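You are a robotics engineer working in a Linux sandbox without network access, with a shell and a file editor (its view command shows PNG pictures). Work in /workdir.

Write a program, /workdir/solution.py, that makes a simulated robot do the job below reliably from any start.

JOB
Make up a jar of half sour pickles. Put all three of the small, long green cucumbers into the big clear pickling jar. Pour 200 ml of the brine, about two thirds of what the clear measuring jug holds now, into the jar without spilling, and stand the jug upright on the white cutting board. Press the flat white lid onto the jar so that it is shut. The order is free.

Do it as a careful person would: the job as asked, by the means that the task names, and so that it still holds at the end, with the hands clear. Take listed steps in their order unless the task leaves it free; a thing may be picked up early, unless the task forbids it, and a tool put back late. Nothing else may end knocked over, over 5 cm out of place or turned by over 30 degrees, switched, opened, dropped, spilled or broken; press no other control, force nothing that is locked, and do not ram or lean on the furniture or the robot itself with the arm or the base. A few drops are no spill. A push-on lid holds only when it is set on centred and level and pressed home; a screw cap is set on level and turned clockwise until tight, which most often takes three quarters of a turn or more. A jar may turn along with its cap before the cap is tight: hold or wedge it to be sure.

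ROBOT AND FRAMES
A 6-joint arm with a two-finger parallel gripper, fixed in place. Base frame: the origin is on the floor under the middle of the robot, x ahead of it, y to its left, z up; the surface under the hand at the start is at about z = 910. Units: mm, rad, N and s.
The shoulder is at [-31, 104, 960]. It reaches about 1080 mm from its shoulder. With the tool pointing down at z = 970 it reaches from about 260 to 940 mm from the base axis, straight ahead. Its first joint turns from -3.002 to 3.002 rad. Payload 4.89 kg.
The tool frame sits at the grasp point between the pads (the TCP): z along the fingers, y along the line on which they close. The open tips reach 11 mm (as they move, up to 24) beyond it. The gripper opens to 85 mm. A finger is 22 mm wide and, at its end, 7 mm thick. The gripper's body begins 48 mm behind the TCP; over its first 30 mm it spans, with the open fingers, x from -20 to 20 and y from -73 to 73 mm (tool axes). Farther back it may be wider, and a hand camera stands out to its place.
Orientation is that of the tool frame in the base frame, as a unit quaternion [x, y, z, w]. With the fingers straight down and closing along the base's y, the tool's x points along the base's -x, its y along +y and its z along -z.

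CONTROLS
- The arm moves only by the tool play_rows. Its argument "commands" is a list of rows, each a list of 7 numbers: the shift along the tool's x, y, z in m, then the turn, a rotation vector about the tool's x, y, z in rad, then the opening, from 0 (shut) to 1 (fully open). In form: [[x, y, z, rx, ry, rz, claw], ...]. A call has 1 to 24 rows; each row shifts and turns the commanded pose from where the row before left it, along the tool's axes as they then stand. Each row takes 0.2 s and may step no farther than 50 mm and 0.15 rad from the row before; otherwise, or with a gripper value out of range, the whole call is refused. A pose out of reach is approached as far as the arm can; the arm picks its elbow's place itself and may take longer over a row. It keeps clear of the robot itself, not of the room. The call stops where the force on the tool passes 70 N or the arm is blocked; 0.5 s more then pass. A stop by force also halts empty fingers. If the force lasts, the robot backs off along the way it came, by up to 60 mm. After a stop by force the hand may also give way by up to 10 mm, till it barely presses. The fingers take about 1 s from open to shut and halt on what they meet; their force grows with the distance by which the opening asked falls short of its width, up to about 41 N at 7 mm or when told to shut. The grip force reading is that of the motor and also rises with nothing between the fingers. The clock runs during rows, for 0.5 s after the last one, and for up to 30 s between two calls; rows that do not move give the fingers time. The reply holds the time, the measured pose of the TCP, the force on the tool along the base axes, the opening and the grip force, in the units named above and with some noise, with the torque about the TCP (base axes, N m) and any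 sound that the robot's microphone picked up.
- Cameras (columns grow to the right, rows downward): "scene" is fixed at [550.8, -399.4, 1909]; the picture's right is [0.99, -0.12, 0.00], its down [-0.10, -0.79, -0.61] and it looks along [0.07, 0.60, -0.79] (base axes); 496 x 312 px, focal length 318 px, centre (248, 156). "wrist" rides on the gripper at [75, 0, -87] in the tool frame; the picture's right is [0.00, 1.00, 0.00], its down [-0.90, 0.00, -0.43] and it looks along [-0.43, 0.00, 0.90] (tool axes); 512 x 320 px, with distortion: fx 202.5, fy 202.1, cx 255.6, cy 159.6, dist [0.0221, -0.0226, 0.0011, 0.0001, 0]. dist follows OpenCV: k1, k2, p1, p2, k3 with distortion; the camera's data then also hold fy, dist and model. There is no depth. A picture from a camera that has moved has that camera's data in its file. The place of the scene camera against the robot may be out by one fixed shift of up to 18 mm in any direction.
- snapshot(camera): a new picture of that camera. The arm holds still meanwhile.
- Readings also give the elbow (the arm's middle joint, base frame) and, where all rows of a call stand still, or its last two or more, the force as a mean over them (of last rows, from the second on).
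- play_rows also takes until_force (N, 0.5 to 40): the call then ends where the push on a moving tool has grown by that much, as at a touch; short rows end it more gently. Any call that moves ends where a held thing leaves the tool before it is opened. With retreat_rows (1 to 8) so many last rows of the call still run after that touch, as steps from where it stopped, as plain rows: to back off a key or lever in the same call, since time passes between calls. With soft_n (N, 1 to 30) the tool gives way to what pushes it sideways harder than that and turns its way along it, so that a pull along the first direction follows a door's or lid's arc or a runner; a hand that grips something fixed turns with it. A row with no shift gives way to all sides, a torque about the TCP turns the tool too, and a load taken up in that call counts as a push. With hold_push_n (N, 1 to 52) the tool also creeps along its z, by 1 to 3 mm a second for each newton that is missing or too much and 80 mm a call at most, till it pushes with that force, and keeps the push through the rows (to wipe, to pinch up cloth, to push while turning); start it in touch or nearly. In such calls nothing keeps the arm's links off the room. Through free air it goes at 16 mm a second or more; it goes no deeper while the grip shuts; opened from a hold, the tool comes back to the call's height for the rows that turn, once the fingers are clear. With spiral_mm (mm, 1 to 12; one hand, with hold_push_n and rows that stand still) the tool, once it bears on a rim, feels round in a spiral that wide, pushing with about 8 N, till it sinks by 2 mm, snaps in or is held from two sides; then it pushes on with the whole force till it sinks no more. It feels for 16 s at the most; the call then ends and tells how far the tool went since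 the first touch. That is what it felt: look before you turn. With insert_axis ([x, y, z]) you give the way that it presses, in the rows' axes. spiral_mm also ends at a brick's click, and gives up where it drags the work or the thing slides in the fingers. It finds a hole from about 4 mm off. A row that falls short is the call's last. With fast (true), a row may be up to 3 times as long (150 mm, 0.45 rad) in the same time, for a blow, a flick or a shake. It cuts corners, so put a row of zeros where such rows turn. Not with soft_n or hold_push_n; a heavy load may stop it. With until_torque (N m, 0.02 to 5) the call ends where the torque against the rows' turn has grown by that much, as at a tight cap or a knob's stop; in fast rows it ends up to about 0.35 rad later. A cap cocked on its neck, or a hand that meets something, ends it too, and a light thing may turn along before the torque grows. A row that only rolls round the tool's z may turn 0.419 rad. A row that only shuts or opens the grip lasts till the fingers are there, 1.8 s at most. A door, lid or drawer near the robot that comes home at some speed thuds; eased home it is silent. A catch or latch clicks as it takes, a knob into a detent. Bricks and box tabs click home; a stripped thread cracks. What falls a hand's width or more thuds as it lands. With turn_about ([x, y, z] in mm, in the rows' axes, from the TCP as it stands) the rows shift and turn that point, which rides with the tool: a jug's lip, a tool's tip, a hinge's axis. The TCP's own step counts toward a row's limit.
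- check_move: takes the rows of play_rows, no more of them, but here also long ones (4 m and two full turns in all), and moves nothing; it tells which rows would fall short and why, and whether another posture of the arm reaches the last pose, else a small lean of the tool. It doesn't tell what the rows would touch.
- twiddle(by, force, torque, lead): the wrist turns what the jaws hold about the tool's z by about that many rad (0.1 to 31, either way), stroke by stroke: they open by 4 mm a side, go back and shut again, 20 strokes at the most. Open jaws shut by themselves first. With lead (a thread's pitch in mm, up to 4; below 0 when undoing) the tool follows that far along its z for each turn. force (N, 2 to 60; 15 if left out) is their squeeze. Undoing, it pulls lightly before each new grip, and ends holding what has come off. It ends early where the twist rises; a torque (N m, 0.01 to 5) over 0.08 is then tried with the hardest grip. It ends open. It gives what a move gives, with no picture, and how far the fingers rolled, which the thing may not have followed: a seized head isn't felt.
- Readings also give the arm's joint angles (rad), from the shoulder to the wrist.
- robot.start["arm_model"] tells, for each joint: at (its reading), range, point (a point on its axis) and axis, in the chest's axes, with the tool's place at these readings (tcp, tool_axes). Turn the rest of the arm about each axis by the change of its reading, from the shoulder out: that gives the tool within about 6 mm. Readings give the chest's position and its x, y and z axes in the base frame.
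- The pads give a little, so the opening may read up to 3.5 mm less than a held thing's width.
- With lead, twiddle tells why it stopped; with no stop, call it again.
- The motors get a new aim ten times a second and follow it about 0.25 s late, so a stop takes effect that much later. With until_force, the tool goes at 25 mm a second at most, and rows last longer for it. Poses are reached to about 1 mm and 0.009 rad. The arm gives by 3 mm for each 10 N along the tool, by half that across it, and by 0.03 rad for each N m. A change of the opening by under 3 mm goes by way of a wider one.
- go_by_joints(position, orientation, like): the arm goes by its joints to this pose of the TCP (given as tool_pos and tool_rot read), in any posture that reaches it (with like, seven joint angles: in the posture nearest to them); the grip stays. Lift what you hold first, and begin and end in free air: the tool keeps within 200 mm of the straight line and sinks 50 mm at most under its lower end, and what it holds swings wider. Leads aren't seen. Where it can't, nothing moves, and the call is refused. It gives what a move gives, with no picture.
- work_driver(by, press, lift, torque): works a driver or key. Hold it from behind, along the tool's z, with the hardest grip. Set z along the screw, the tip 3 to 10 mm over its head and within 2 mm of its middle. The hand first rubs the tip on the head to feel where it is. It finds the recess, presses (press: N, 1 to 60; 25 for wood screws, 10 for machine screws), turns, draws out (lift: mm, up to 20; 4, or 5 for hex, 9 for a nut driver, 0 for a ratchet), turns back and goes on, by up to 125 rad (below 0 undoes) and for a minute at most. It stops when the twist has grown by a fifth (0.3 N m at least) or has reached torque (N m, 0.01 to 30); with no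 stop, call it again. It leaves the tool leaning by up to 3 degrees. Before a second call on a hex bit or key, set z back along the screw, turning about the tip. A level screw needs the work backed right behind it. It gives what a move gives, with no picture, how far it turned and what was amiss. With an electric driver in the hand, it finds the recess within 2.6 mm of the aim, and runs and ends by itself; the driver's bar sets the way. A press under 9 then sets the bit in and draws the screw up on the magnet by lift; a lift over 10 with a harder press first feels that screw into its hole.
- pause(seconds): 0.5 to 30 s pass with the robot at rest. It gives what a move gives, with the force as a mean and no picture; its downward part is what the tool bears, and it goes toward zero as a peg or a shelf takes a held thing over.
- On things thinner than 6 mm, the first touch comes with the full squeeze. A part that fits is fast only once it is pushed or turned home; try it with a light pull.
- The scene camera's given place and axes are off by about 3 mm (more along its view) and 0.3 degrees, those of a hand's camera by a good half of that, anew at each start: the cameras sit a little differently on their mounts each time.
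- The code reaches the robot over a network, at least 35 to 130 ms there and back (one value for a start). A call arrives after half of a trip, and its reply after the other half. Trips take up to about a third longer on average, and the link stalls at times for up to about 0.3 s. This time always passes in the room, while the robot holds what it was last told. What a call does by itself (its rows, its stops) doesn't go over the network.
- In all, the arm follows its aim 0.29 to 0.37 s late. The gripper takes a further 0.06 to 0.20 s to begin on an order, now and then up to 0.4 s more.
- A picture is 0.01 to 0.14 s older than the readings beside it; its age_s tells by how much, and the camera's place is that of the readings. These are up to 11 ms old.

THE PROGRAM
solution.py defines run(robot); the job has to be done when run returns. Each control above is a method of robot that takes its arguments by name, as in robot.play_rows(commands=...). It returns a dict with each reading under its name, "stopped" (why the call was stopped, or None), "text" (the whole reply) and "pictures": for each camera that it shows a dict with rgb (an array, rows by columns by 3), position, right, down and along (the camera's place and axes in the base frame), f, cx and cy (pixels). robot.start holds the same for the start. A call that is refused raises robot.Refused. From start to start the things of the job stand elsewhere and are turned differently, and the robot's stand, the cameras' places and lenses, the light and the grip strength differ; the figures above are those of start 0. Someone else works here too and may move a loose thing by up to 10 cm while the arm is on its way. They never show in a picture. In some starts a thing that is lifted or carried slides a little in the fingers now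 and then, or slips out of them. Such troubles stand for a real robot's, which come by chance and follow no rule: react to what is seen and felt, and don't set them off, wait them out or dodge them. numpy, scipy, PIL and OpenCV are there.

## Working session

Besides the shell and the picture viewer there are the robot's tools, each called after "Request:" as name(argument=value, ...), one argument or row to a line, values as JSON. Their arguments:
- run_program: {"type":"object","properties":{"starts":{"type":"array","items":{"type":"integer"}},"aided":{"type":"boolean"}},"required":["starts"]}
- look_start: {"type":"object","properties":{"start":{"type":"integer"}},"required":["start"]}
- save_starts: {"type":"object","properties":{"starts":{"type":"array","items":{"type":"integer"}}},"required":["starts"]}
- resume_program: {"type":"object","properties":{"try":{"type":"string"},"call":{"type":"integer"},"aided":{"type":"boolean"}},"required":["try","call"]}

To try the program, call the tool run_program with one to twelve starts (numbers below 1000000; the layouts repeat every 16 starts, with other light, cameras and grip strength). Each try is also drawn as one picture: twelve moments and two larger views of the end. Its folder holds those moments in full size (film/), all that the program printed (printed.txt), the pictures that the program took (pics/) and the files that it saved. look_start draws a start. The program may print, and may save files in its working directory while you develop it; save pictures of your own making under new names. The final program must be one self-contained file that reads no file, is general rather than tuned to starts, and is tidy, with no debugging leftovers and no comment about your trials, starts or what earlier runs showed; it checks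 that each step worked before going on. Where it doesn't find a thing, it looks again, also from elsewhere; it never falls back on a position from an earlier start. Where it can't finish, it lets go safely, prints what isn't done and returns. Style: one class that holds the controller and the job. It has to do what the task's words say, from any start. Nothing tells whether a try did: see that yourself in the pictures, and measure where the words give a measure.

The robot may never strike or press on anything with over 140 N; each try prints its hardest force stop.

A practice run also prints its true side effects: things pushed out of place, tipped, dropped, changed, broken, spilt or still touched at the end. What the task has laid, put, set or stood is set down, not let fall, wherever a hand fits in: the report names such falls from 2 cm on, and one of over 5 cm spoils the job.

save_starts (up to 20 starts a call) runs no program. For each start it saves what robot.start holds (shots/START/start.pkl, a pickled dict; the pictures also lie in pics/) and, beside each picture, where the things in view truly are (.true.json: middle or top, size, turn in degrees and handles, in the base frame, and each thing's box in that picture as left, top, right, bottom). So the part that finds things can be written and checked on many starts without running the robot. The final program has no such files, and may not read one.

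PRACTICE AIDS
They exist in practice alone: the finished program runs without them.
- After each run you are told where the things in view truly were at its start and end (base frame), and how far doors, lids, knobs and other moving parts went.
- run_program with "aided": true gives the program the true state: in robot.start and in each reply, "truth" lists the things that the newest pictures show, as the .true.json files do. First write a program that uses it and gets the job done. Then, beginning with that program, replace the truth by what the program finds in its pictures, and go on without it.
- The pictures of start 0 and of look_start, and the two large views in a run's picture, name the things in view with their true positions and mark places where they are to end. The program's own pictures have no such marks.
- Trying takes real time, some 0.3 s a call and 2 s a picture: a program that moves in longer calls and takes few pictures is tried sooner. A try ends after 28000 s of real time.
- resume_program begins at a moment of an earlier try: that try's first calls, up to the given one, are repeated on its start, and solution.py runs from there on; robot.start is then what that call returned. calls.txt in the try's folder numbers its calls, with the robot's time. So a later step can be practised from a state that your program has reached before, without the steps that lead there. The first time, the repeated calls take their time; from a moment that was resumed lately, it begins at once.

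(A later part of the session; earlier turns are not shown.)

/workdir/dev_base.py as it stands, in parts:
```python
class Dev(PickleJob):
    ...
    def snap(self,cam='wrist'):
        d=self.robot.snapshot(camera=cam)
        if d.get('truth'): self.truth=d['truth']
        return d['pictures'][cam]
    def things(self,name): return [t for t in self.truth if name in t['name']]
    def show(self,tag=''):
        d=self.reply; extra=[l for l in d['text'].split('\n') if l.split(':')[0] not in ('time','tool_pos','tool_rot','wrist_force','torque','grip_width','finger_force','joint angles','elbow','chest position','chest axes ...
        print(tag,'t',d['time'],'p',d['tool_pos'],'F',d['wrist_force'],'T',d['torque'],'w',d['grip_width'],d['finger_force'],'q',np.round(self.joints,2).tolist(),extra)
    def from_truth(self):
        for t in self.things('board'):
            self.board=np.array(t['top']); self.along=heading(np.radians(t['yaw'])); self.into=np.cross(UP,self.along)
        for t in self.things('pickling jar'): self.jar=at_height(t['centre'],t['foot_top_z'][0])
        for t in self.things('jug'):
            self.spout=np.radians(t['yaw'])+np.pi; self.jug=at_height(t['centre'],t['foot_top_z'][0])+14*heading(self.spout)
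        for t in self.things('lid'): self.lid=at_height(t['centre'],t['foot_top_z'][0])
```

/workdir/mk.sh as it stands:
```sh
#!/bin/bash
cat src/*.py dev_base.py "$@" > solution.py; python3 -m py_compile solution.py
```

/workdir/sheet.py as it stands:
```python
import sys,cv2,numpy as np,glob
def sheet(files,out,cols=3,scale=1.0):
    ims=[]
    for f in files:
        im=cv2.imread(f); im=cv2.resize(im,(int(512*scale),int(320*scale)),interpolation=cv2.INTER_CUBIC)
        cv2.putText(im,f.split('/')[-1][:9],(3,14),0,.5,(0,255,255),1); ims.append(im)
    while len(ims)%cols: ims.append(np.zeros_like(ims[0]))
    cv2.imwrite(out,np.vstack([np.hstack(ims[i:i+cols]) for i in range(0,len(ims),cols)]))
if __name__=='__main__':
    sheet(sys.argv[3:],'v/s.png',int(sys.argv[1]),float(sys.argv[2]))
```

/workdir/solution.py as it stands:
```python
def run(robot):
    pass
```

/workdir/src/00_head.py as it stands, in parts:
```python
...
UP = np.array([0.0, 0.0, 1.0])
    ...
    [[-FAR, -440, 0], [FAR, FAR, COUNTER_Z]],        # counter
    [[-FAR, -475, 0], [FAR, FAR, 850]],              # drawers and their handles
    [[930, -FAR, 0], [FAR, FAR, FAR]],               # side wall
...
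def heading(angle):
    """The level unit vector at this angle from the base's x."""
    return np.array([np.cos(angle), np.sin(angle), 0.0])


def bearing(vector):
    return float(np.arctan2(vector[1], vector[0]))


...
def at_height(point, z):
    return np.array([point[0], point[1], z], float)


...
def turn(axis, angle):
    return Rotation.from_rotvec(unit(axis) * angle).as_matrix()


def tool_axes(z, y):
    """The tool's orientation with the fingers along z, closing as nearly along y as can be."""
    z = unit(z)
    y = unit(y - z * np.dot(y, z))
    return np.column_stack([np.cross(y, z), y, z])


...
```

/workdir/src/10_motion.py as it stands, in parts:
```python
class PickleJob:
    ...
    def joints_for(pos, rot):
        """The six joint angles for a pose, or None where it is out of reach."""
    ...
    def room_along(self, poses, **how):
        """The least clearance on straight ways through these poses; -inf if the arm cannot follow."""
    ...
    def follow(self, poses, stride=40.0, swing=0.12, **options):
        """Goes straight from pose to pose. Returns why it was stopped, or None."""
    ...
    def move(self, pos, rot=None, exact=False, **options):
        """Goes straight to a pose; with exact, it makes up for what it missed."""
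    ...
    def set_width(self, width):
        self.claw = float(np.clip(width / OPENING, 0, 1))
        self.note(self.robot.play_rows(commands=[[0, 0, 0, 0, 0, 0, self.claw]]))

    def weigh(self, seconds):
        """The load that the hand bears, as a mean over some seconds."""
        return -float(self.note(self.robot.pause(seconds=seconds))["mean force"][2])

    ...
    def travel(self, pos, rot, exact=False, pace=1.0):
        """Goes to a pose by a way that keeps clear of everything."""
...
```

Request:
resume_program(
  try="005_start9",
  call=24,
)

```text
start 9: the program ran to its end; ended at 33 s after 0 calls; force stops 0; side effects: cucumber broken; picture: runs/006_start9/film.png
truly, at the start (base frame, mm): pickling cucumber middle [475.0, 602.0, 935.0], turned -129.0 degrees; pickling jar middle [633.0, 293.0, 1005.0], turned 6.0 degrees; pickling cucumber middle [356.0, 654.0, 934.0], turned 150.0 degrees; pickling cucumber middle [412.0, 503.0, 934.0], turned 94.0 degrees; measuring jug middle [906.0, 94.0, 982.0], turned 125.0 degrees; cutting board top [466.0, 593.0, 920.0], turned -45.0 degrees
truly, at the end (base frame, mm): pickling cucumber middle [639.0, 250.0, 933.0], turned -172.0 degrees; pickling jar middle [633.0, 293.0, 1005.0], turned 6.0 degrees; pickling cucumber middle [412.0, 503.0, 934.0], turned 94.0 degrees; measuring jug middle [906.0, 94.0, 982.0], turned 125.0 degrees; cutting board top [466.0, 593.0, 920.0], turned -45.0 degrees; browning dial middle [861.0, 486.0, 948.0], turned to 0.0 degrees (shut 0.0, open 250.0); toaster lever middle [910.0, 541.0, 1020.0], slid to -0.0 (shut 0.0, open 48.0); cutting board middle [479.0, 580.0, 915.0], turned -44.0 degrees; jar lid middle [622.0, -42.0, 916.0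], turned -45.0 degrees
truly, parts that move: browning dial turns from 0 (shut) to 250 (open) degrees: 0 at the start, 0 to 0 on the way, 0 at the end; toaster lever slides from 0 (shut) to 48 (open) mm: -0 at the start, -0 to -0 on the way, -0 at the end; bowl cupboard drawer slides from 0 (shut) to 475 (open) mm: 0 at the start, 0 to 0 on the way, 0 at the end
```

Request:
resume_program(
  try="005_start9",
  call=42,
)

```text
start 9: the program ran to its end; ended at 69 s after 0 calls; force stops 0; side effects: cucumber broken; cucumber broken; cucumber is still touched; jar is still touched; picture: runs/007_start9/film.png
truly, at the start (base frame, mm): pickling cucumber middle [475.0, 602.0, 935.0], turned -129.0 degrees; pickling jar middle [633.0, 293.0, 1005.0], turned 6.0 degrees; pickling cucumber middle [356.0, 654.0, 934.0], turned 150.0 degrees; pickling cucumber middle [412.0, 503.0, 934.0], turned 94.0 degrees; measuring jug middle [906.0, 94.0, 982.0], turned 125.0 degrees; cutting board top [466.0, 593.0, 920.0], turned -45.0 degrees
truly, at the end (base frame, mm): pickling cucumber middle [639.0, 250.0, 933.0], turned -172.0 degrees; pickling jar middle [633.0, 293.0, 1005.0], turned 6.0 degrees; pickling cucumber middle [634.0, 293.0, 1070.0], turned -147.0 degrees; pickling cucumber middle [412.0, 503.0, 934.0], turned 94.0 degrees; measuring jug middle [906.0, 94.0, 982.0], turned 125.0 degrees; cutting board top [466.0, 593.0, 920.0], turned -45.0 degrees; jar lid middle [622.0, -42.0, 916.0], turned -45.0 degrees; cutting board middle [479.0, 580.0, 915.0], turned -44.0 degrees; toaster lever middle [910.0, 541.0, 1020.0], slid to -0.0 (shut 0.0, open 48.0); lime middle [813.0, 626.0, 933.0], turned -35.0 degrees; toaster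 middle [937.0, 572.0, 990.0], turned -41.0 degrees; nearly spent towel roll middle [1033.0, 366.0, 932.0], turned -37.0 degrees; lime middle [775.0, 678.0, 933.0], turned 35.0 degrees
truly, parts that move: browning dial turns from 0 (shut) to 250 (open) degrees: 0 at the start, 0 to 0 on the way, 0 at the end; toaster lever slides from 0 (shut) to 48 (open) mm: -0 at the start, -0 to -0 on the way, -0 at the end; box flap turns from 0 (shut) to 150 (open) degrees: -0 at the start, -0 to -0 on the way, -0 at the end
```

Request:
resume_program(
  try="005_start9",
  call=66,
)

```text
start 9: the program ran to its end; ended at 111 s after 0 calls; force stops 0; side effects: cucumber broken; cucumber broken; cucumber is still touched; jar is still touched; picture: runs/008_start9/film.png
truly, at the start (base frame, mm): pickling cucumber middle [475.0, 602.0, 935.0], turned -129.0 degrees; pickling jar middle [633.0, 293.0, 1005.0], turned 6.0 degrees; pickling cucumber middle [356.0, 654.0, 934.0], turned 150.0 degrees; pickling cucumber middle [412.0, 503.0, 934.0], turned 94.0 degrees; measuring jug middle [906.0, 94.0, 982.0], turned 125.0 degrees; cutting board top [466.0, 593.0, 920.0], turned -45.0 degrees
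truly, at the end (base frame, mm): pickling cucumber middle [639.0, 250.0, 933.0], turned -172.0 degrees; pickling jar middle [634.0, 293.0, 1005.0], turned 6.0 degrees; pickling cucumber middle [635.0, 315.0, 931.0], turned -143.0 degrees; pickling cucumber middle [634.0, 293.0, 1069.0], turned -147.0 degrees; measuring jug middle [906.0, 94.0, 982.0], turned 125.0 degrees; cutting board top [466.0, 593.0, 920.0], turned -45.0 degrees; cutting board middle [479.0, 580.0, 915.0], turned -44.0 degrees; jar lid middle [622.0, -42.0, 916.0], turned -45.0 degrees; toaster lever middle [910.0, 541.0, 1020.0], slid to -0.0 (shut 0.0, open 48.0); lime middle [813.0, 626.0, 933.0], turned -35.0 degrees; toaster middle [937.0, 572.0, 990.0], turned -41.0 degrees; nearly spent towel roll middle [1033.0, 366.0, 932.0], turned -37.0 degrees; lime middle [775.0, 678.0, 933.0], turned 35.0 degrees
truly, parts that move: toaster lever slides from 0 (shut) to 48 (open) mm: -0 at the start, -0 to -0 on the way, -0 at the end
```

```bash
cd /workdir; cat > e4.py <<'EOF'
def run(robot):
    s=Dev(robot); s.from_truth()
    t=s.things('cucumber')[1]
    c=np.array(t['centre']); a=heading(np.radians(t['yaw']))
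    R=tool_axes(-UP,np.cross(UP,a)); P=c+14*UP
    if s.joints_for(P,R) is None: R=tool_axes(-UP,-np.cross(UP,a))
    s.set_width(55); s.travel(P+60*UP,R,exact=True); s.move(P,R,stride=10)
    for w in (36,32.5,29,25.5,24.5,23.5,25,26):
        s.set_width(w); s.show('w %s'%w)
    s.set_width(50); s.move(P+100*UP)
    sp=heading(s.spout); best=None
    for side,cam,beta in itertools.product((1,-1),(1,-1),(.45,)):
        tg=np.cross(UP,sp)*side; z=tg*np.cos(beta)-UP*np.sin(beta); R=tool_axes(z,cam*sp)
        P=s.jug-95*sp+104*UP-9*z
        if R[2,0]<0: continue
        room=s.room_along([(P-80*z,R),(P,R)],width=30,ignore=('jug',)); print(side,cam,room)
        if best is None or room>best[0]: best=room,P,R,z
    _,P,R,z=best
    s.set_width(30); s.travel(P-90*z,R,exact=True); s.snap(); s.move(P-35*z,R,exact=True); s.snap()
    s.move(P,R,stride=5,until_force=3); s.show('at %s'%P.round(1)); s.snap(); print(s.things('jug'))
    s.set_width(0); s.show('shut'); s.snap(); print(s.things('jug'))
    s.move(P+40*UP,R,stride=8); s.weigh(10); s.show('up'); s.snap(); print(s.things('jug'))
    s.weigh(20); s.show('up'); s.snap(); print(s.things('jug'))
EOF
./mk.sh e4.py
```

```text
(no output)
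```

Request:
run_program(
  starts=[9],
  aided=true,
)

```text
start 9: the program ran to its end; ended at 80 s after 34 calls; force stops 0; side effects: jug is still touched; picture: runs/009_start9/film.png
truly, at the start (base frame, mm): pickling cucumber middle [475.0, 602.0, 935.0], turned -129.0 degrees; pickling jar middle [633.0, 293.0, 1005.0], turned 6.0 degrees; pickling cucumber middle [356.0, 654.0, 934.0], turned 150.0 degrees; pickling cucumber middle [412.0, 503.0, 934.0], turned 94.0 degrees; measuring jug middle [906.0, 94.0, 982.0], turned 125.0 degrees; cutting board top [466.0, 593.0, 920.0], turned -45.0 degrees
truly, at the end (base frame, mm): pickling cucumber middle [475.0, 602.0, 935.0], turned -129.0 degrees; pickling jar middle [633.0, 293.0, 1005.0], turned 6.0 degrees; pickling cucumber middle [357.0, 655.0, 934.0], turned 149.0 degrees; pickling cucumber middle [412.0, 503.0, 934.0], turned 94.0 degrees; measuring jug middle [908.0, 98.0, 1015.0], turned 123.0 degrees; cutting board top [466.0, 593.0, 920.0], turned -45.0 degrees; nearly spent towel roll middle [1033.0, 366.0, 932.0], turned -37.0 degrees; bowl cupboard drawer middle [802.0, -11.0, 786.0], slid to 0.0 (shut 0.0, open 475.0); wine glass middle [1178.0, 163.0, 1032.0], turned -45.0 degrees; jar lid middle [622.0, -42.0, 916.0], turned -45.0 degrees; cancel button middle [865.0, 489.0, 987.0], slid to -0.0 (shut 0.0, open 2.0); browning dial middle [861.0, 486.0, 948.0], turned to 0.0 degrees (shut 0.0, open 250.0); blender cord middle [1083.0, -94.0, 925.0]; binder clip middle [1201.0, 303.0, 1067.0], turned 35.0 degrees; blender speed dial middle [1230.0, 224.0, 995.0], turned to 0.0 degrees (shut 0.0, open 120.0); toaster lever middle [910.0, 541.0, 1020.0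], slid to -0.0 (shut 0.0, open 48.0)
truly, parts that move: toaster lever slides from 0 (shut) to 48 (open) mm: -0 at the start, -0 to -0 on the way, -0 at the end; box flap turns from 0 (shut) to 150 (open) degrees: -0 at the start, -0 to -0 on the way, -0 at the end; browning dial turns from 0 (shut) to 250 (open) degrees: 0 at the start, 0 to 0 on the way, 0 at the end; bowl cupboard drawer slides from 0 (shut) to 475 (open) mm: 0 at the start, 0 to 0 on the way, 0 at the end; cancel button slides from 0 (shut) to 2 (open) mm: -0 at the start, -0 to -0 on the way, -0 at the end; blender speed dial turns from 0 (shut) to 120 (open) degrees: 0 at the start, 0 to 0 on the way, 0 at the end
 T [0.01, 0.01, -0.01] w 29.3 0.1 q [0.96, 0.59, 1.31, 1.9, 1.57, -1.66] ['mean force: [-0.13, 0.05, -0.05]']
w 25.5 t 17.6 p [356.7, 655.3, 946.0] F [0.1, -0.2, -0.8] T [0.02, 0.0, 0.01] w 27.7 6.2 q [0.96, 0.59, 1.31, 1.9, 1.57, -1.66] ['mean force: [-0.07, -0.28, 0.17]']
w 24.5 t 18.7 p [356.7, 655.3, 946.0] F [0.5, -1.0, 0.3] T [0.0, -0.02, -0.02] w 27.2 9.2 q [0.96, 0.59, 1.31, 1.9, 1.57, -1.66] ['mean force: [0.0, 0.09, 0.22]']
w 23.5 t 20.3 p [356.7, 655.3, 946.0] F [-0.9, 0.2, 0.5] T [0.02, -0.02, 0.0] w 27.2 13.2 q [0.96, 0.59, 1.31, 1.9, 1.57, -1.66] ['mean force: [0.02, -0.07, -0.14]']
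w 25 t 21.9 p [356.7, 655.3, 946.0] F [-0.2, -0.2, -0.4] T [0.0, 0.01, 0.01] w 27.2 8.9 q [0.96, 0.59, 1.31, 1.9, 1.57, -1.66] ['mean force: [0.25, -0.09, 0.07]']
w 26 t 23.4 p [356.7, 655.3, 946.0] F [0.8, -0.5, -0.6] T [0.01, -0.02, -0.03] w 27.7 5.0 q [0.96, 0.59, 1.31, 1.9, 1.57, -1.66] ['mean force: [0.09, 0.11, -0.08]']
1 1 57.848863642695505
-1 -1 -inf
at [ 852.9  155.7 1017.9] t 45.0 p [852.6, 154.8, 1019.6] F [-0.7, 0.7, -1.1] T [0.02, 0.0, -0.02] w 30.3 0.0 q [-0.17, 0.63, 1.67, 3.27, 0.88, 2.73] ["stopped in row 7: the force on the tool changed by as much as was asked; the commanded pose now lies on the row's line, as far along as the tool got"]
[{'name': 'measuring jug', 'centre': [910.0, 94.0, 982.0], 'size': [173.0, 120.0, 145.0], 'yaw': 123.0, 'tilt': 0, 'foot_top_z': [910.0, 1055.0], 'handles': [[866.0, 162.0, 990.0]]}]
shut t 46.7 p [852.7, 154.3, 1020.1] F [0.4, -2.0, 2.4] T [-0.48, -0.37, -0.04] w 9.9 36.2 q [-0.17, 0.63, 1.67, 3.28, 0.89, 2.72] ['mean force: [0.47, -0.66, 0.97]']
[{'name': 'measuring jug', 'centre': [909.0, 95.0, 983.0], 'size': [173.0, 120.0, 145.0], 'yaw': 123.0, 'tilt': 0, 'foot_top_z': [910.0, 1055.0], 'handles': [[866.0, 163.0, 990.0]]}]
up t 59.2 p [853.0, 155.7, 1057.3] F [-0.6, 0.0, -3.9] T [0.31, 0.3, 0.02] w 9.9 35.5 q [-0.17, 0.58, 1.64, 3.18, 0.87, 2.74] ['mean force: [0.02, -0.05, -4.52]']
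[{'name': 'measuring jug', 'centre': [908.0, 98.0, 1015.0], 'size': [173.0, 120.0, 145.0], 'yaw': 123.0, 'tilt': 3, 'foot_top_z': [937.0, 1093.0], 'handles': [[865.0, 165.0, 1027.0]]}]
up t 80.0 p [853.0, 155.7, 1057.3] F [-0.4, 0.6, -4.5] T [0.3, 0.28, -0.04] w 9.9 36.0 q [-0.17, 0.58, 1.64, 3.18, 0.87, 2.74] ['mean force: [-0.06, -0.03, -4.56]']
[{'name': 'measuring jug', 'centre': [908.0, 98.0, 1015.0], 'size': [173.0, 120.0, 145.0], 'yaw': 123.0, 'tilt': 3, 'foot_top_z': [937.0, 1093.0], 'handles': [[865.0, 165.0, 1027.0]]}]
```

```bash
cd /workdir; python3 sheet.py 3 1.0 $(ls runs/009_start9/pics/*wrist.png | tail -n +2 | head -5) runs/009_start9/film/$(ls runs/009_start9/film | tail -1); ls runs/009_start9/film
```

```text
00_0s.png
01_7s.png
02_13s.png
03_19s.png
04_25s.png
05_33s.png
06_33s.png
07_39s.png
08_45s.png
09_59s.png
10_80s.png
11_80s.png
```

View /workdir/v/s.png

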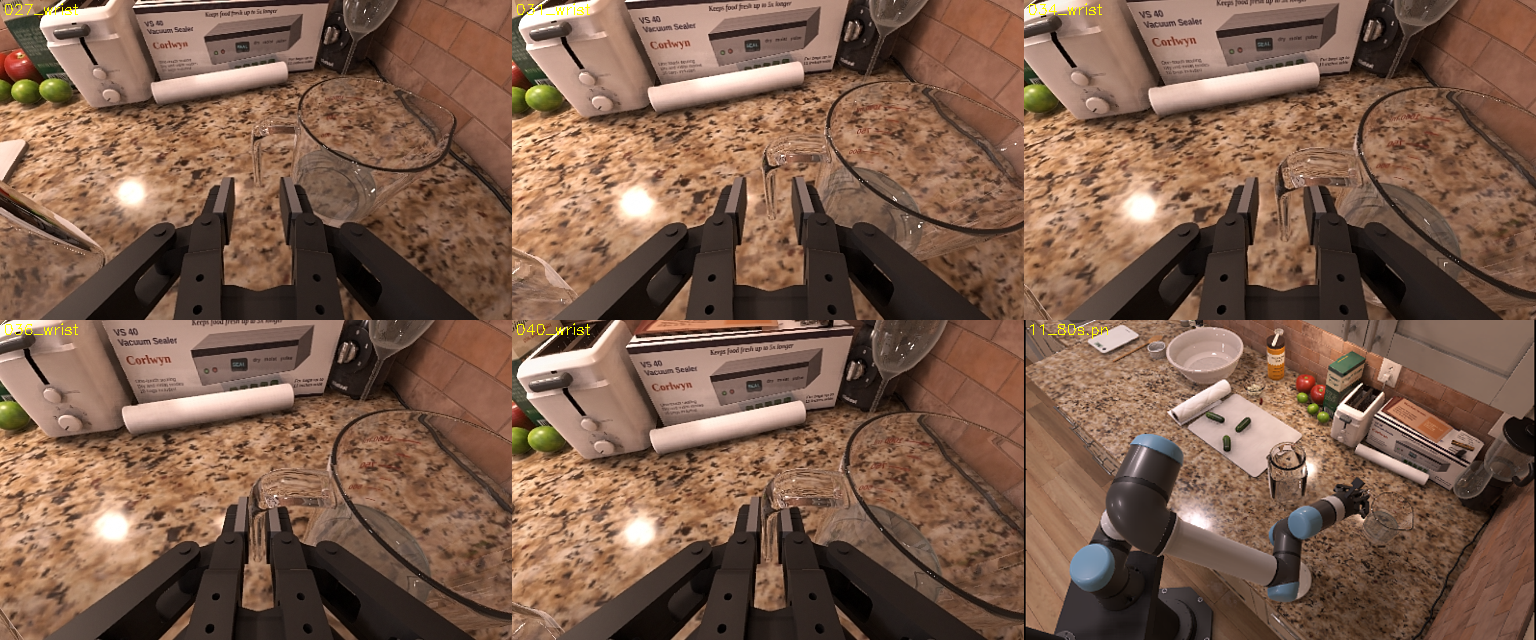

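```bash
cd /workdir; cat > e5.py <<'EOF'
def run(robot):
    s=Dev(robot); s.claw=0; s.snap('scene'); s.snap(); s.from_truth(); s.jug=None
    sp=heading(np.radians(123)+np.pi)
    Rj=np.column_stack([sp,np.cross(UP,sp),UP])@turn([0,1,0],np.radians(3))
    lip=np.array([908,98,1015.])+Rj@[85,0,72.5]
    Rt=Rj.T@s.rot; pt=Rj.T@(s.pos-lip)
    def pose(L,az,th):
        R=turn(UP,az)@turn([0,1,0],th); return L+R@pt,R@Rt
    def at(az,th):
        th=np.radians(th); a=heading(az)
        return pose(s.jar+UP*(190+np.interp(np.degrees(th),[0,30,55,65,75],[165,110,45,25,18]))-a*np.interp(np.degrees(th),[0,30,55,65],[60,45,25,15]),az,th)
    res=[]
    for az in bearing(sp)+np.arange(-1.5,1.5,.1):
        res.append((s.room_along([at(az,t) for t in (0,30,55,65,75,85)],ignore=('jar',)),az))
    print(np.round(res,2).tolist())
    room,az=max(res,key=lambda r:min(r[0],50)-5*abs(r[1]-bearing(sp)))
    p0=at(az,0)
    s.move(at_height(s.pos-40*heading(.5),p0[0][2]),stride=20); s.move(*p0,stride=20,swing=.06,exact=True); s.weigh(10); s.show('0')
    s.follow([at(az,30),at(az,55)],stride=10,swing=.04); s.move(*at(az,55),exact=True); s.weigh(10); s.show('55'); s.snap(); print(s.things('jug'))
    for th in np.arange(58,84,2):
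        s.move(*at(az,th),swing=.005); w=s.weigh(3); w2=s.weigh(8); s.snap(); t=s.things('jug')[0]
        print(th,'tool tilt %.2f'%np.degrees(np.arccos((s.rot@Rt.T)[2,2])),w,w2,t['tilt'],t['centre'],s.reply['text'].split('\n')[-1][:30])
        if w2<2.5: break
    s.follow([at(az,55),at(az,30),at(az,0)],stride=10,swing=.04); s.weigh(10); s.show('end'); s.snap(); s.snap('scene'); print(s.things('j'))
EOF
./mk.sh e5.py
```

```text
(no output)
```

Request:
resume_program(
  try="009_start9",
  call=33,
  aided=true,
)

```text
start 9: the program crashed; ended at 79 s after 2 calls; force stops 0; side effects: jug is still touched; picture: runs/010_start9/film.png
truly, at the start (base frame, mm): pickling cucumber middle [475.0, 602.0, 935.0], turned -129.0 degrees; pickling jar middle [633.0, 293.0, 1005.0], turned 6.0 degrees; pickling cucumber middle [356.0, 654.0, 934.0], turned 150.0 degrees; pickling cucumber middle [412.0, 503.0, 934.0], turned 94.0 degrees; measuring jug middle [906.0, 94.0, 982.0], turned 125.0 degrees; cutting board top [466.0, 593.0, 920.0], turned -45.0 degrees
truly, at the end (base frame, mm): pickling cucumber middle [475.0, 602.0, 935.0], turned -129.0 degrees; pickling jar middle [633.0, 293.0, 1005.0], turned 6.0 degrees; pickling cucumber middle [357.0, 655.0, 934.0], turned 149.0 degrees; pickling cucumber middle [412.0, 503.0, 934.0], turned 94.0 degrees; measuring jug middle [908.0, 98.0, 1015.0], turned 123.0 degrees; cutting board top [466.0, 593.0, 920.0], turned -45.0 degrees; nearly spent towel roll middle [1033.0, 366.0, 932.0], turned -37.0 degrees; bowl cupboard drawer middle [802.0, -11.0, 786.0], slid to 0.0 (shut 0.0, open 475.0); wine glass middle [1178.0, 163.0, 1032.0], turned -45.0 degrees; jar lid middle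 [622.0, -42.0, 916.0], turned -45.0 degrees; cancel button middle [865.0, 489.0, 987.0], slid to -0.0 (shut 0.0, open 2.0); browning dial middle [861.0, 486.0, 948.0], turned to 0.0 degrees (shut 0.0, open 250.0); blender cord middle [1083.0, -94.0, 925.0]; binder clip middle [1201.0, 303.0, 1067.0], turned 35.0 degrees; blender speed dial middle [1230.0, 224.0, 995.0], turned to 0.0 degrees (shut 0.0, open 120.0); toaster lever middle [910.0, 541.0, 1020.0], slid to -0.0 (shut 0.0, open 48.0)
truly, parts that move: toaster lever slides from 0 (shut) to 48 (open) mm: -0 at the start, -0 to -0 on the way, -0 at the end; box flap turns from 0 (shut) to 150 (open) degrees: -0 at the start, -0 to -0 on the way, -0 at the end; browning dial turns from 0 (shut) to 250 (open) degrees: 0 at the start, 0 to 0 on the way, 0 at the end; bowl cupboard drawer slides from 0 (shut) to 475 (open) mm: 0 at the start, 0 to 0 on the way, 0 at the end; blender speed dial turns from 0 (shut) to 120 (open) degrees: 0 at the start, 0 to 0 on the way, 0 at the end; cancel button slides from 0 (shut) to 2 (open) mm: -0 at the start, -0 to -0 on the way, -0 at the end
Traceback (most recent call last):
  File "solution.py", line 329, in run
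    s=Dev(robot); s.claw=0; s.snap('scene'); s.snap(); s.from_truth(); s.jug=None
                                                       ~~~~~~~~~~~~^^
  File "solution.py", line 323, in from_truth
    self.board=np.array(t['top']); self.along=heading(np.radians(t['yaw'])); self.into=np.cross(UP,self.along)
                        ~^^^^^^^
KeyError: 'top'
```

```bash
cd /workdir; sed -i "s/        for t in self.things('board'):/        for t in [t for t in self.things('cutting board') if 'top' in t]:/" dev_base.py; ./mk.sh e5.py
```

```text
(no output)
```

Request:
resume_program(
  try="009_start9",
  call=33,
  aided=true,
)

```text
start 9: the program ran to its end; ended at 194 s after 33 calls; force stops 0; side effects: jug is still touched; picture: runs/011_start9/film.png
truly, at the start (base frame, mm): pickling cucumber middle [475.0, 602.0, 935.0], turned -129.0 degrees; pickling jar middle [633.0, 293.0, 1005.0], turned 6.0 degrees; pickling cucumber middle [356.0, 654.0, 934.0], turned 150.0 degrees; pickling cucumber middle [412.0, 503.0, 934.0], turned 94.0 degrees; measuring jug middle [906.0, 94.0, 982.0], turned 125.0 degrees; cutting board top [466.0, 593.0, 920.0], turned -45.0 degrees
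truly, at the end (base frame, mm): pickling cucumber middle [475.0, 602.0, 935.0], turned -129.0 degrees; pickling jar middle [633.0, 293.0, 1005.0], turned 6.0 degrees; pickling cucumber middle [412.0, 503.0, 934.0], turned 94.0 degrees; measuring jug middle [641.0, 332.0, 1196.0], turned 135.0 degrees; cutting board top [466.0, 593.0, 920.0], turned -45.0 degrees; cutting board middle [479.0, 580.0, 915.0], turned -44.0 degrees; cancel button middle [865.0, 489.0, 987.0], slid to -0.0 (shut 0.0, open 2.0); browning dial middle [861.0, 486.0, 948.0], turned to 0.0 degrees (shut 0.0, open 250.0); toaster lever middle [910.0, 541.0, 1020.0], slid to -0.0 (shut 0.0, open 48.0); lime middle [813.0, 626.0, 933.0], turned -35.0 degrees; lime middle [775.0, 678.0, 933.0], turned 35.0 degrees
truly, parts that move: bowl cupboard drawer slides from 0 (shut) to 475 (open) mm: 0 at the start, 0 to 0 on the way, 0 at the end; cancel button slides from 0 (shut) to 2 (open) mm: -0 at the start, -0 to -0 on the way, -0 at the end; browning dial turns from 0 (shut) to 250 (open) degrees: 0 at the start, 0 to 0 on the way, 0 at the end; blender speed dial turns from 0 (shut) to 120 (open) degrees: 0 at the start, 0 to 0 on the way, 0 at the end; toaster lever slides from 0 (shut) to 48 (open) mm: -0 at the start, -0 to -0 on the way, -0 at the end; box flap turns from 0 (shut) to 150 (open) degrees: -0 at the start, -0 to -0 on the way, -0 at the end; wall cupboard light button slides from 0 (shut) to 2 (open) mm: -0 at the start, -0 to -0 on the way, -0 at the end
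[[-inf, -2.49], [-inf, -2.39], [-20.06, -2.29], [-14.66, -2.19], [-6.1, -2.09], [13.32, -1.99], [19.4, -1.89], [30.18, -1.79], [44.67, -1.69], [56.79, -1.59], [63.77, -1.49], [70.47, -1.39], [77.84, -1.29], [-inf, -1.19], [-inf, -1.09], [-inf, -0.99], [-inf, -0.89], [-inf, -0.79], [-inf, -0.69], [-inf, -0.59], [-inf, -0.49], [-inf, -0.39], [92.86, -0.29], [92.72, -0.19], [92.75, -0.09], [92.43, 0.01], [92.43, 0.11], [92.39, 0.21], [92.5, 0.31], [-inf, 0.41]]
0 t 102.9 p [616.5, 414.0, 1228.5] F [0.0, -0.9, -4.5] T [0.37, 0.24, 0.01] w 9.9 35.9 q [0.47, 0.13, 1.79, 3.03, 1.63, 3.06] ['mean force: [-0.06, 0.02, -4.45]']
55 t 118.6 p [617.2, 408.2, 1233.7] F [-0.2, -0.9, -5.2] T [0.35, 0.24, 0.0] w 9.9 35.8 q [0.43, 0.11, 1.81, 3.04, 1.56, 3.06] ['mean force: [0.0, 0.05, -4.47]']
[{'name': 'measuring jug', 'centre': [666.0, 341.0, 1198.0], 'size': [173.0, 120.0, 145.0], 'yaw': 116.0, 'tilt': 1, 'foot_top_z': [1124.0, 1273.0], 'handles': [[631.0, 413.0, 1204.0]]}]
58 tool tilt 19.52 0.26 0.19 20 [647.0, 322.0, 1188.0] chest axes: [[1.0, 0.0, 0.0], 
end t 193.9 p [570.2, 387.2, 1196.3] F [-0.3, 0.1, -3.7] T [0.28, 0.38, 0.03] w 9.9 35.7 q [0.39, 0.0, 1.99, 3.06, 1.45, 2.52] ['mean force: [-0.05, 0.01, -4.52]']
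[{'name': 'pickling jar', 'centre': [633.0, 293.0, 1005.0], 'size': [125.0, 125.0, 190.0], 'yaw': 6.0, 'tilt': 0, 'foot_top_z': [910.0, 1100.0]}, {'name': 'measuring jug', 'centre': [641.0, 332.0, 1196.0], 'size': [173.0, 120.0, 145.0], 'yaw': 135.0, 'tilt': 26, 'foot_top_z': [1089.0, 1304.0], 'handles': [[588.0, 386.0, 1169.0]]}]
```

```bash
cd /workdir; cat > e5.py <<'EOF'
def run(robot):
    s=Dev(robot); s.from_truth()
    sp=heading(s.spout); beta=.45
    tg=np.cross(UP,sp); z=tg*np.cos(beta)-UP*np.sin(beta); R=tool_axes(z,-sp)
    P=s.jug-96*sp+98*UP-10*z
    print(s.room_along([(P-80*z,R),(P,R)],width=30,ignore=('jug',)))
    s.set_width(28); s.travel(P-90*z,R,exact=True); s.snap(); s.move(P-35*z,R,exact=True); s.snap()
    s.move(P,R,stride=5,until_force=8); s.show('at %s'%P.round(1)); s.snap(); print(s.things('jug')[0]['centre'])
    s.set_width(0); s.show('shut'); s.snap()
    Rj=turn(UP,s.spout); lip=s.jug+Rj@[71,0,145]
    Rt=Rj.T@s.rot; pt=Rj.T@(s.pos-lip)
    s.move(P+40*UP,R,stride=8); s.weigh(10); s.show('up'); s.snap(); print(s.things('jug'))
    def pose(L,az,th):
        R=turn(UP,az)@turn([0,1,0],th); return L+R@pt,R@Rt
    def at(az,th):
        a=heading(az)
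        return pose(s.jar+UP*(190+np.interp(th,[0,30,55,65,75],[170,115,50,30,22]))-a*np.interp(th,[0,30,55,65],[60,45,25,15]),az,np.radians(th))
    res=[]
    high=at_height(s.pos-40*heading(.5),at(0,0)[0][2]),s.rot
    for az in bearing(sp)+np.arange(-1.5,1.5,.2):
        res.append((s.room_along([s.pose,high]+[at(az,t) for t in (0,30,55,65,75,85)],ignore=('jar','jug')),az))
    print(np.round(res,1).tolist())
    room,az=max(res,key=lambda r:min(r[0],40)-5*abs(r[1]-bearing(sp)))
    s.follow([high,at(az,0)],stride=20,swing=.06); s.weigh(10); s.show('0')
    s.follow([at(az,30),at(az,55)],stride=10,swing=.04); s.move(*at(az,55),exact=True); s.weigh(10); s.show('55'); s.snap(); print(s.things('jug'))
    for th in np.arange(58,84,2):
        s.move(*at(az,th),swing=.005); w=s.weigh(3); w2=s.weigh(8); s.snap(); t=s.things('jug')[0]
        print(th,'tool tilt %.2f'%np.degrees(np.arccos((s.rot@Rt.T)[2,2])),w,w2,t['tilt'],t['centre'],s.reply['text'].split('\n')[-1][:30])
        if w2<2.5: break
    s.follow([at(az,55),at(az,30),at(az,0)],stride=10,swing=.04); s.weigh(10); s.show('end'); s.snap(); s.snap('scene'); print(s.things(' j'))
EOF
./mk.sh e5.py
```

```text
(no output)
```

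Request:
run_program(
  starts=[9],
  aided=true,
)

```text
start 9: the program ran to its end; ended at 205 s after 63 calls; force stops 0; side effects: jug is still touched; picture: runs/012_start9/film.png
truly, at the start (base frame, mm): pickling cucumber middle [475.0, 602.0, 935.0], turned -129.0 degrees; pickling jar middle [633.0, 293.0, 1005.0], turned 6.0 degrees; pickling cucumber middle [356.0, 654.0, 934.0], turned 150.0 degrees; pickling cucumber middle [412.0, 503.0, 934.0], turned 94.0 degrees; measuring jug middle [906.0, 94.0, 982.0], turned 125.0 degrees; cutting board top [466.0, 593.0, 920.0], turned -45.0 degrees
truly, at the end (base frame, mm): pickling cucumber middle [475.0, 602.0, 935.0], turned -129.0 degrees; pickling jar middle [633.0, 293.0, 1005.0], turned 6.0 degrees; pickling cucumber middle [356.0, 654.0, 934.0], turned 150.0 degrees; pickling cucumber middle [412.0, 503.0, 934.0], turned 94.0 degrees; measuring jug middle [559.0, 418.0, 1192.0], turned 117.0 degrees; cutting board top [466.0, 593.0, 920.0], turned -45.0 degrees; cutting board middle [479.0, 580.0, 915.0], turned -44.0 degrees; lime middle [775.0, 678.0, 933.0], turned 35.0 degrees; box flap middle [891.0, 700.0, 1146.0], turned to -0.0 degrees (shut 0.0, open 150.0); lime middle [813.0, 626.0, 933.0], turned -35.0 degrees; paper towel roll middle [298.0, 749.0, 945.0], turned -138.0 degrees; toaster lever middle [910.0, 541.0, 1020.0], slid to -0.0 (shut 0.0, open 48.0)
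truly, parts that move: bowl cupboard drawer slides from 0 (shut) to 475 (open) mm: 0 at the start, 0 to 0 on the way, 0 at the end; browning dial turns from 0 (shut) to 250 (open) degrees: 0 at the start, 0 to 0 on the way, 0 at the end; cancel button slides from 0 (shut) to 2 (open) mm: -0 at the start, -0 to -0 on the way, -0 at the end; toaster lever slides from 0 (shut) to 48 (open) mm: -0 at the start, -0 to -0 on the way, -0 at the end; blender speed dial turns from 0 (shut) to 120 (open) degrees: 0 at the start, 0 to 0 on the way, 0 at the end; box flap turns from 0 (shut) to 150 (open) degrees: -0 at the start, -0 to -0 on the way, -0 at the end; wall cupboard light button slides from 0 (shut) to 2 (open) mm: -0 at the start, -0 to -0 on the way, -0 at the end
03] w 27.8 0.0 q [-0.17, 0.64, 1.68, 3.29, 0.88, -0.41] []
[906.0, 94.0, 982.0]
shut t 17.1 p [851.0, 154.6, 1012.9] F [0.3, -2.4, 1.4] T [-0.49, -0.38, -0.06] w 9.9 35.4 q [-0.17, 0.64, 1.68, 3.3, 0.89, -0.42] ['mean force: [0.46, -0.96, 0.84]']
up t 29.6 p [852.3, 156.4, 1051.5] F [0.0, 0.6, -4.0] T [0.29, 0.24, -0.02] w 9.9 35.7 q [-0.17, 0.58, 1.64, 3.19, 0.87, -0.4] ['mean force: [0.02, 0.02, -4.51]']
[{'name': 'measuring jug', 'centre': [906.0, 98.0, 1016.0], 'size': [173.0, 120.0, 145.0], 'yaw': 125.0, 'tilt': 4, 'foot_top_z': [938.0, 1094.0], 'handles': [[861.0, 163.0, 1029.0]]}]
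[[-inf, -2.5], [-19.9, -2.3], [-1.6, -2.1], [28.2, -1.9], [47.2, -1.7], [63.5, -1.5], [79.7, -1.3], [81.6, -1.1], [81.6, -0.9], [-inf, -0.7], [-inf, -0.5], [81.6, -0.3], [81.6, -0.1], [81.6, 0.1], [81.6, 0.3]]
0 t 48.9 p [515.3, 486.7, 1225.9] F [-0.2, 0.0, -5.6] T [0.32, 0.23, 0.01] w 9.9 35.5 q [0.68, 0.08, 1.86, 3.05, 1.73, 0.06] ['mean force: [0.01, -0.08, -4.5]']
55 t 67.9 p [548.5, 422.7, 1261.6] F [0.0, 0.1, -4.7] T [0.02, 0.0, -0.02] w 9.6 35.6 q [0.29, 0.01, 1.97, 3.25, 1.01, 0.83] ['mean force: [0.07, -0.07, -4.57]']
[{'name': 'measuring jug', 'centre': [562.0, 411.0, 1175.0], 'size': [173.0, 120.0, 145.0], 'yaw': 116.0, 'tilt': 56, 'foot_top_z': [1061.0, 1289.0], 'handles': [[546.0, 445.0, 1246.0]]}]
58 tool tilt 58.45 4.49 4.59 60 [564.0, 407.0, 1176.0] chest axes: [[1.0, 0.0, -0.000
60 tool tilt 59.70 4.35 4.27 61 [567.0, 404.0, 1176.0] chest axes: [[1.0, 0.0, -0.000
62 tool tilt 61.97 3.93 3.72 63 [567.0, 402.0, 1175.0] chest axes: [[1.0, 0.0, -0.000
64 tool tilt 63.98 3.57 3.54 65 [568.0, 397.0, 1175.0] chest axes: [[1.0, 0.0, -0.000
66 tool tilt 65.83 3.15 3.19 67 [571.0, 396.0, 1176.0] chest axes: [[1.0, 0.0, -0.000
68 tool tilt 68.21 3.07 2.86 69 [571.0, 395.0, 1178.0] chest axes: [[1.0, 0.0, -0.000
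70 tool tilt 69.77 2.77 2.81 71 [573.0, 392.0, 1180.0] chest axes: [[1.0, 0.0, -0.000
72 tool tilt 72.27 2.67 2.36 73 [572.0, 391.0, 1182.0] chest axes: [[1.0, 0.0, 0.0], 
end t 204.8 p [514.7, 485.1, 1227.5] F [0.6, 0.0, -2.8] T [0.22, 0.13, 0.01] w 9.6 35.8 q [0.67, 0.08, 1.86, 3.06, 1.73, 0.06] ['mean force: [-0.04, 0.04, -2.37]']
[{'name': 'pickling jar', 'centre': [633.0, 293.0, 1005.0], 'size': [125.0, 125.0, 190.0], 'yaw': 6.0, 'tilt': 0, 'foot_top_z': [910.0, 1100.0]}, {'name': 'measuring jug', 'centre': [559.0, 418.0, 1192.0], 'size': [173.0, 120.0, 145.0], 'yaw': 117.0, 'tilt': 2, 'foot_top_z': [1117.0, 1267.0], 'handles': [[522.0, 489.0, 1201.0]]}]
```

```bash
cd /workdir; sed -i 's/\[\[-FAR, -475, 0\], \[FAR, FAR, 850\]\]/[[-FAR, -450, 0], [FAR, FAR, 830]]/' src/00_head.py; cat > e6.py <<'EOF'
def run(robot):
    s=Dev(robot); s.from_truth(); s.lid=np.array([622,-42,910.]); V=s.into; U=s.along
    R=tool_axes(-UP,-U)
    if R[:,0]@V>0: R=tool_axes(-UP,U)
    s.set_width(0)
    s.travel(s.lid-130*V-110*U+60*UP,R,exact=True); s.snap(); s.move(s.pos-50*UP,exact=True); s.move(s.pos+40*V,until_force=3,stride=3); s.show('edge'); edge=(s.pos-s.board)@V+11; print('edge',edge)
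    s.move(s.pos-10*V); s.move(s.pos+60*UP); s.move(s.pos+60*V); s.move(s.pos-60*UP,until_force=3,stride=3); s.show('top'); s.move(s.pos+60*UP)
    s.set_width(70); s.move(s.lid+80*V+60*UP,R,exact=True); s.snap(); s.move(s.lid+80*V+19*UP,R,exact=True); s.show('behind')
    want=s.lid+V*((s.board-s.lid)@V+edge+18)
    s.move(want+62.8*V+19*UP,R,stride=6); s.show('pushed'); s.move(s.pos+10*V); s.move(s.pos+90*UP-50*V); s.snap(); print(want,s.things('lid'))
    s.from_truth()
    d=turn(UP,.5)@V
    for cam in (1,-1):
        R=tool_axes(d,cam*UP); P=s.lid+6*UP-d*(62.5+23-14)
        print(cam,s.joints_for(P,R),s.room_along([(P-50*d,R),(P,R)],width=36,ignore=('lid',)))
    R=tool_axes(d,UP) if s.joints_for(P,tool_axes(d,UP)) is not None else tool_axes(d,-UP)
    s.set_width(36); s.travel(P-60*d,R,exact=True); s.snap(); s.move(P,R,stride=8,exact=True); s.show('at'); s.snap(); s.set_width(0); s.show('shut'); s.snap()
    s.move(P+15*UP,stride=5); s.weigh(10); s.show('up'); s.snap();  print(s.things('lid'))
    s.move(P+40*UP+100*V,stride=15); s.snap(); s.snap('scene'); print(s.things('lid')); s.show()
EOF
./mk.sh e6.py
```

```text
(no output)
```

Request:
run_program(
  starts=[9],
  aided=true,
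)

```text
start 9: the program ran to its end; ended at 69 s after 45 calls; force stops 1, the hardest at 70 N; side effects: jar/cap is still touched; picture: runs/013_start9/film.png
truly, at the start (base frame, mm): pickling cucumber middle [475.0, 602.0, 935.0], turned -129.0 degrees; pickling jar middle [633.0, 293.0, 1005.0], turned 6.0 degrees; pickling cucumber middle [356.0, 654.0, 934.0], turned 150.0 degrees; pickling cucumber middle [412.0, 503.0, 934.0], turned 94.0 degrees; measuring jug middle [906.0, 94.0, 982.0], turned 125.0 degrees; cutting board top [466.0, 593.0, 920.0], turned -45.0 degrees
truly, at the end (base frame, mm): pickling cucumber middle [475.0, 602.0, 935.0], turned -129.0 degrees; pickling jar middle [633.0, 293.0, 1005.0], turned 6.0 degrees; pickling cucumber middle [356.0, 654.0, 934.0], turned 150.0 degrees; pickling cucumber middle [412.0, 503.0, 934.0], turned 94.0 degrees; measuring jug middle [906.0, 94.0, 982.0], turned 125.0 degrees; cutting board top [466.0, 593.0, 920.0], turned -45.0 degrees; jar lid middle [616.0, -48.0, 939.0], turned -44.0 degrees; bowl cupboard drawer middle [802.0, -11.0, 786.0], slid to 0.0 (shut 0.0, open 475.0)
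truly, parts that move: bowl cupboard drawer slides from 0 (shut) to 475 (open) mm: 0 at the start, 0 to 0 on the way, 0 at the end
edge t 14.7 p [469.2, -39.3, 922.0] F [-0.4, -0.7, 0.1] T [0.0, -0.02, 0.01] w 0.0 23.8 q [-0.43, -0.09, 2.25, 2.17, 1.57, -1.21] ["stopped in row 11: the force on the tool changed by as much as was asked; the commanded pose now lies on the row's line, as far along as the tool got"]
edge -433.84087604445705
top t 22.1 p [505.5, -3.8, 934.0] F [0.4, -0.1, 1.0] T [-0.02, 0.03, 0.01] w 0.0 23.5 q [-0.31, -0.02, 2.15, 2.13, 1.57, -1.1] ["stopped in row 18: the force on the tool changed by as much as was asked; the commanded pose now lies on the row's line, as far along as the tool got"]
behind t 32.0 p [677.9, 14.7, 928.4] F [-0.2, 0.5, -0.8] T [0.01, 0.0, 0.0] w 71.0 0.0 q [-0.2, 0.38, 1.68, 2.06, 1.57, -0.98] []
pushed t 36.0 p [611.3, -52.8, 930.0] F [-0.3, 0.5, -0.3] T [-0.02, -0.02, 0.05] w 71.0 0.0 q [-0.34, 0.24, 1.87, 2.1, 1.57, -1.12] []
[567.45609665 -96.54390335 910.        ] [{'name': 'jar lid', 'centre': [567.0, -97.0, 916.0], 'size': [125.0, 125.0, 12.0], 'yaw': -46.0, 'tilt': 0, 'foot_top_z': [910.0, 922.0]}]
1 [-0.99405597  0.70514378  1.61719786  0.75154532  0.70865781 -1.57079633] 20.80914294100063
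-1 [-0.99405597  0.70514378  1.61719786  0.75154532  0.70865781  1.57079633] 20.80914294100063
at t 51.9 p [547.8, -165.8, 916.9] F [0.8, 0.1, -0.4] T [0.02, -0.02, -0.01] w 35.8 0.0 q [-0.99, 0.71, 1.61, 0.74, 0.71, -1.58] []
shut t 54.0 p [547.7, -165.7, 916.9] F [-0.1, 0.1, 0.5] T [0.09, 0.0, -0.05] w 11.6 36.3 q [-0.99, 0.71, 1.61, 0.74, 0.71, -1.58] ['mean force: [-0.01, 0.07, 0.14]']
up t 66.1 p [547.2, -165.7, 931.6] F [-0.3, 0.3, -1.0] T [0.01, 0.03, 0.02] w 12.2 36.3 q [-0.99, 0.68, 1.61, 0.72, 0.71, -1.58] ['mean force: [-0.03, 0.04, -0.3]']
[{'name': 'jar lid', 'centre': [567.0, -96.0, 930.0], 'size': [125.0, 125.0, 12.0], 'yaw': -46.0, 'tilt': 1, 'foot_top_z': [923.0, 938.0]}]
[{'name': 'jar lid', 'centre': [616.0, -47.0, 939.0], 'size': [125.0, 125.0, 12.0], 'yaw': -44.0, 'tilt': 13, 'foot_top_z': [914.0, 964.0]}]
 t 68.2 p [602.9, -110.7, 956.5] F [-0.8, -1.2, 15.9] T [-0.81, -0.03, 0.01] w 12.2 36.2 q [-0.86, 0.63, 1.59, 0.72, 0.57, -1.52] ['stops so far: 1, the hardest at 70 N', 'stopped in row 7: the force on the tool passed its limit at 70 N (the readings are from after the stop); the commanded pose is now the measured one']
```

```bash
cd /workdir; python3 sheet.py 4 0.9 $(ls runs/013_start9/pics/*wrist.png | tail -n +2 | head -8); tail -7 runs/013_start9/calls.txt
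```

```text
39 54.1 s snapshot
40 55.5 s play_rows
41 66.1 s pause
42 66.2 s snapshot
43 68.2 s play_rows
44 68.3 s snapshot
45 68.5 s snapshot
```

View /workdir/v/s.png

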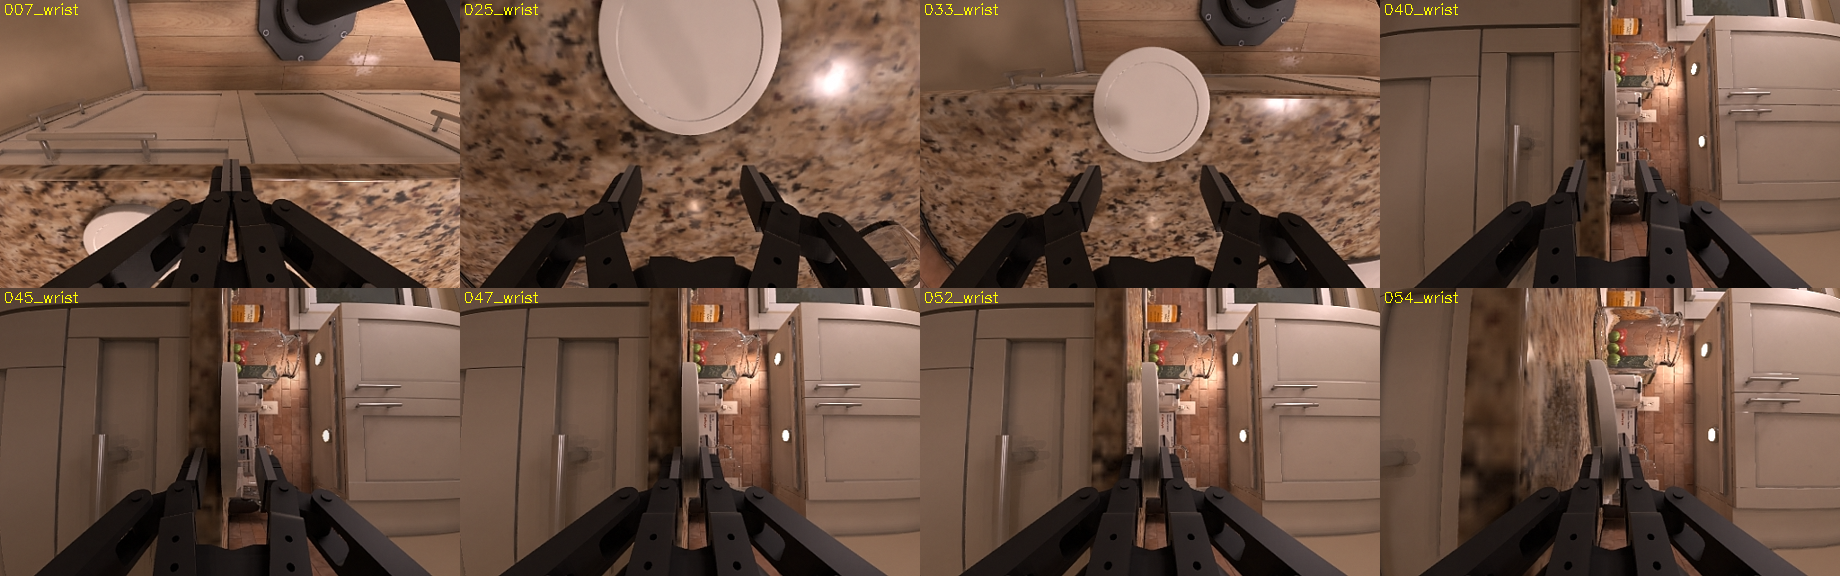

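```bash
cd /workdir; cat > e7.py <<'EOF'
def run(robot):
    s=Dev(robot); s.claw=0; s.snap('scene'); s.from_truth(); V=s.into; U=s.along; s.lid=None
    lidt=lambda:[(t['centre'],t['tilt']) for t in s.things('lid')+s.things('pickling jar')]
    c=s.rot.T@(np.array([567,-96,924.])-s.pos); print('lid in tool',c); up=np.sign(s.rot[2,1])
    s.load=np.array([[c[0]+a,0,c[2]+b,25] for a,b in ((0,0),(40,0),(-40,0),(0,40),(30,30),(-30,30))])
    s.move(s.pos+110*UP,stride=20)
    top=s.jar+190*UP
    def pose(az,g,dx,dz):
        d=heading(az); z=d*np.cos(g)-UP*np.sin(g); R=tool_axes(z,up*UP)
        far=c+[0,up*9.5,57.5]
        return top+d*(57.5+dx)+dz*UP-R@far,R
    res=[(s.room_along([pose(az,.2,-80,120),pose(az,.2,0,0)],ignore=('jar',)),az) for az in np.arange(-1,2.5,.2)]
    print(np.round(res,1).tolist()); az=max(res)[1]
    s.travel(*pose(az,.2,-80,120),exact=True); s.show('view'); s.snap(); print(lidt())
    s.move(*pose(az,.2,6,25),exact=True); s.snap(); print(lidt())
    s.move(*pose(az,.2,6,-6),until_force=2,stride=2); s.show('down'); s.snap(); print(lidt(), pose(az,.2,6,0)[0])
    s.move(s.pos+1.5*UP); s.move(s.pos-12*heading(az),until_force=2,stride=1); s.show('back'); s.snap(); print(lidt())
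    s.set_width(17); s.show('open'); s.snap(); print(lidt())
    s.move(s.pos-35*s.rot[:,2],stride=3); s.show('out'); s.snap(); print(lidt())
    s.move(s.pos-40*s.rot[:,2]); s.load=np.zeros((0,4)); s.set_width(0); s.snap()
    R=tool_axes(-UP,-U)
    s.travel(top+70*UP,R,exact=True); s.snap(); s.move(top+10*UP,until_force=3,stride=3); s.show('touch'); s.snap(); print(lidt())
    for f in (10,10,10,10):
        s.move(s.pos-10*UP,until_force=f,stride=1); s.show('press'); s.snap(); print(lidt())
    s.move(top+90*UP); s.snap(); print(s.things('lid'),s.things('pickling jar'))
EOF
./mk.sh e7.py
```

```text
(no output)
```

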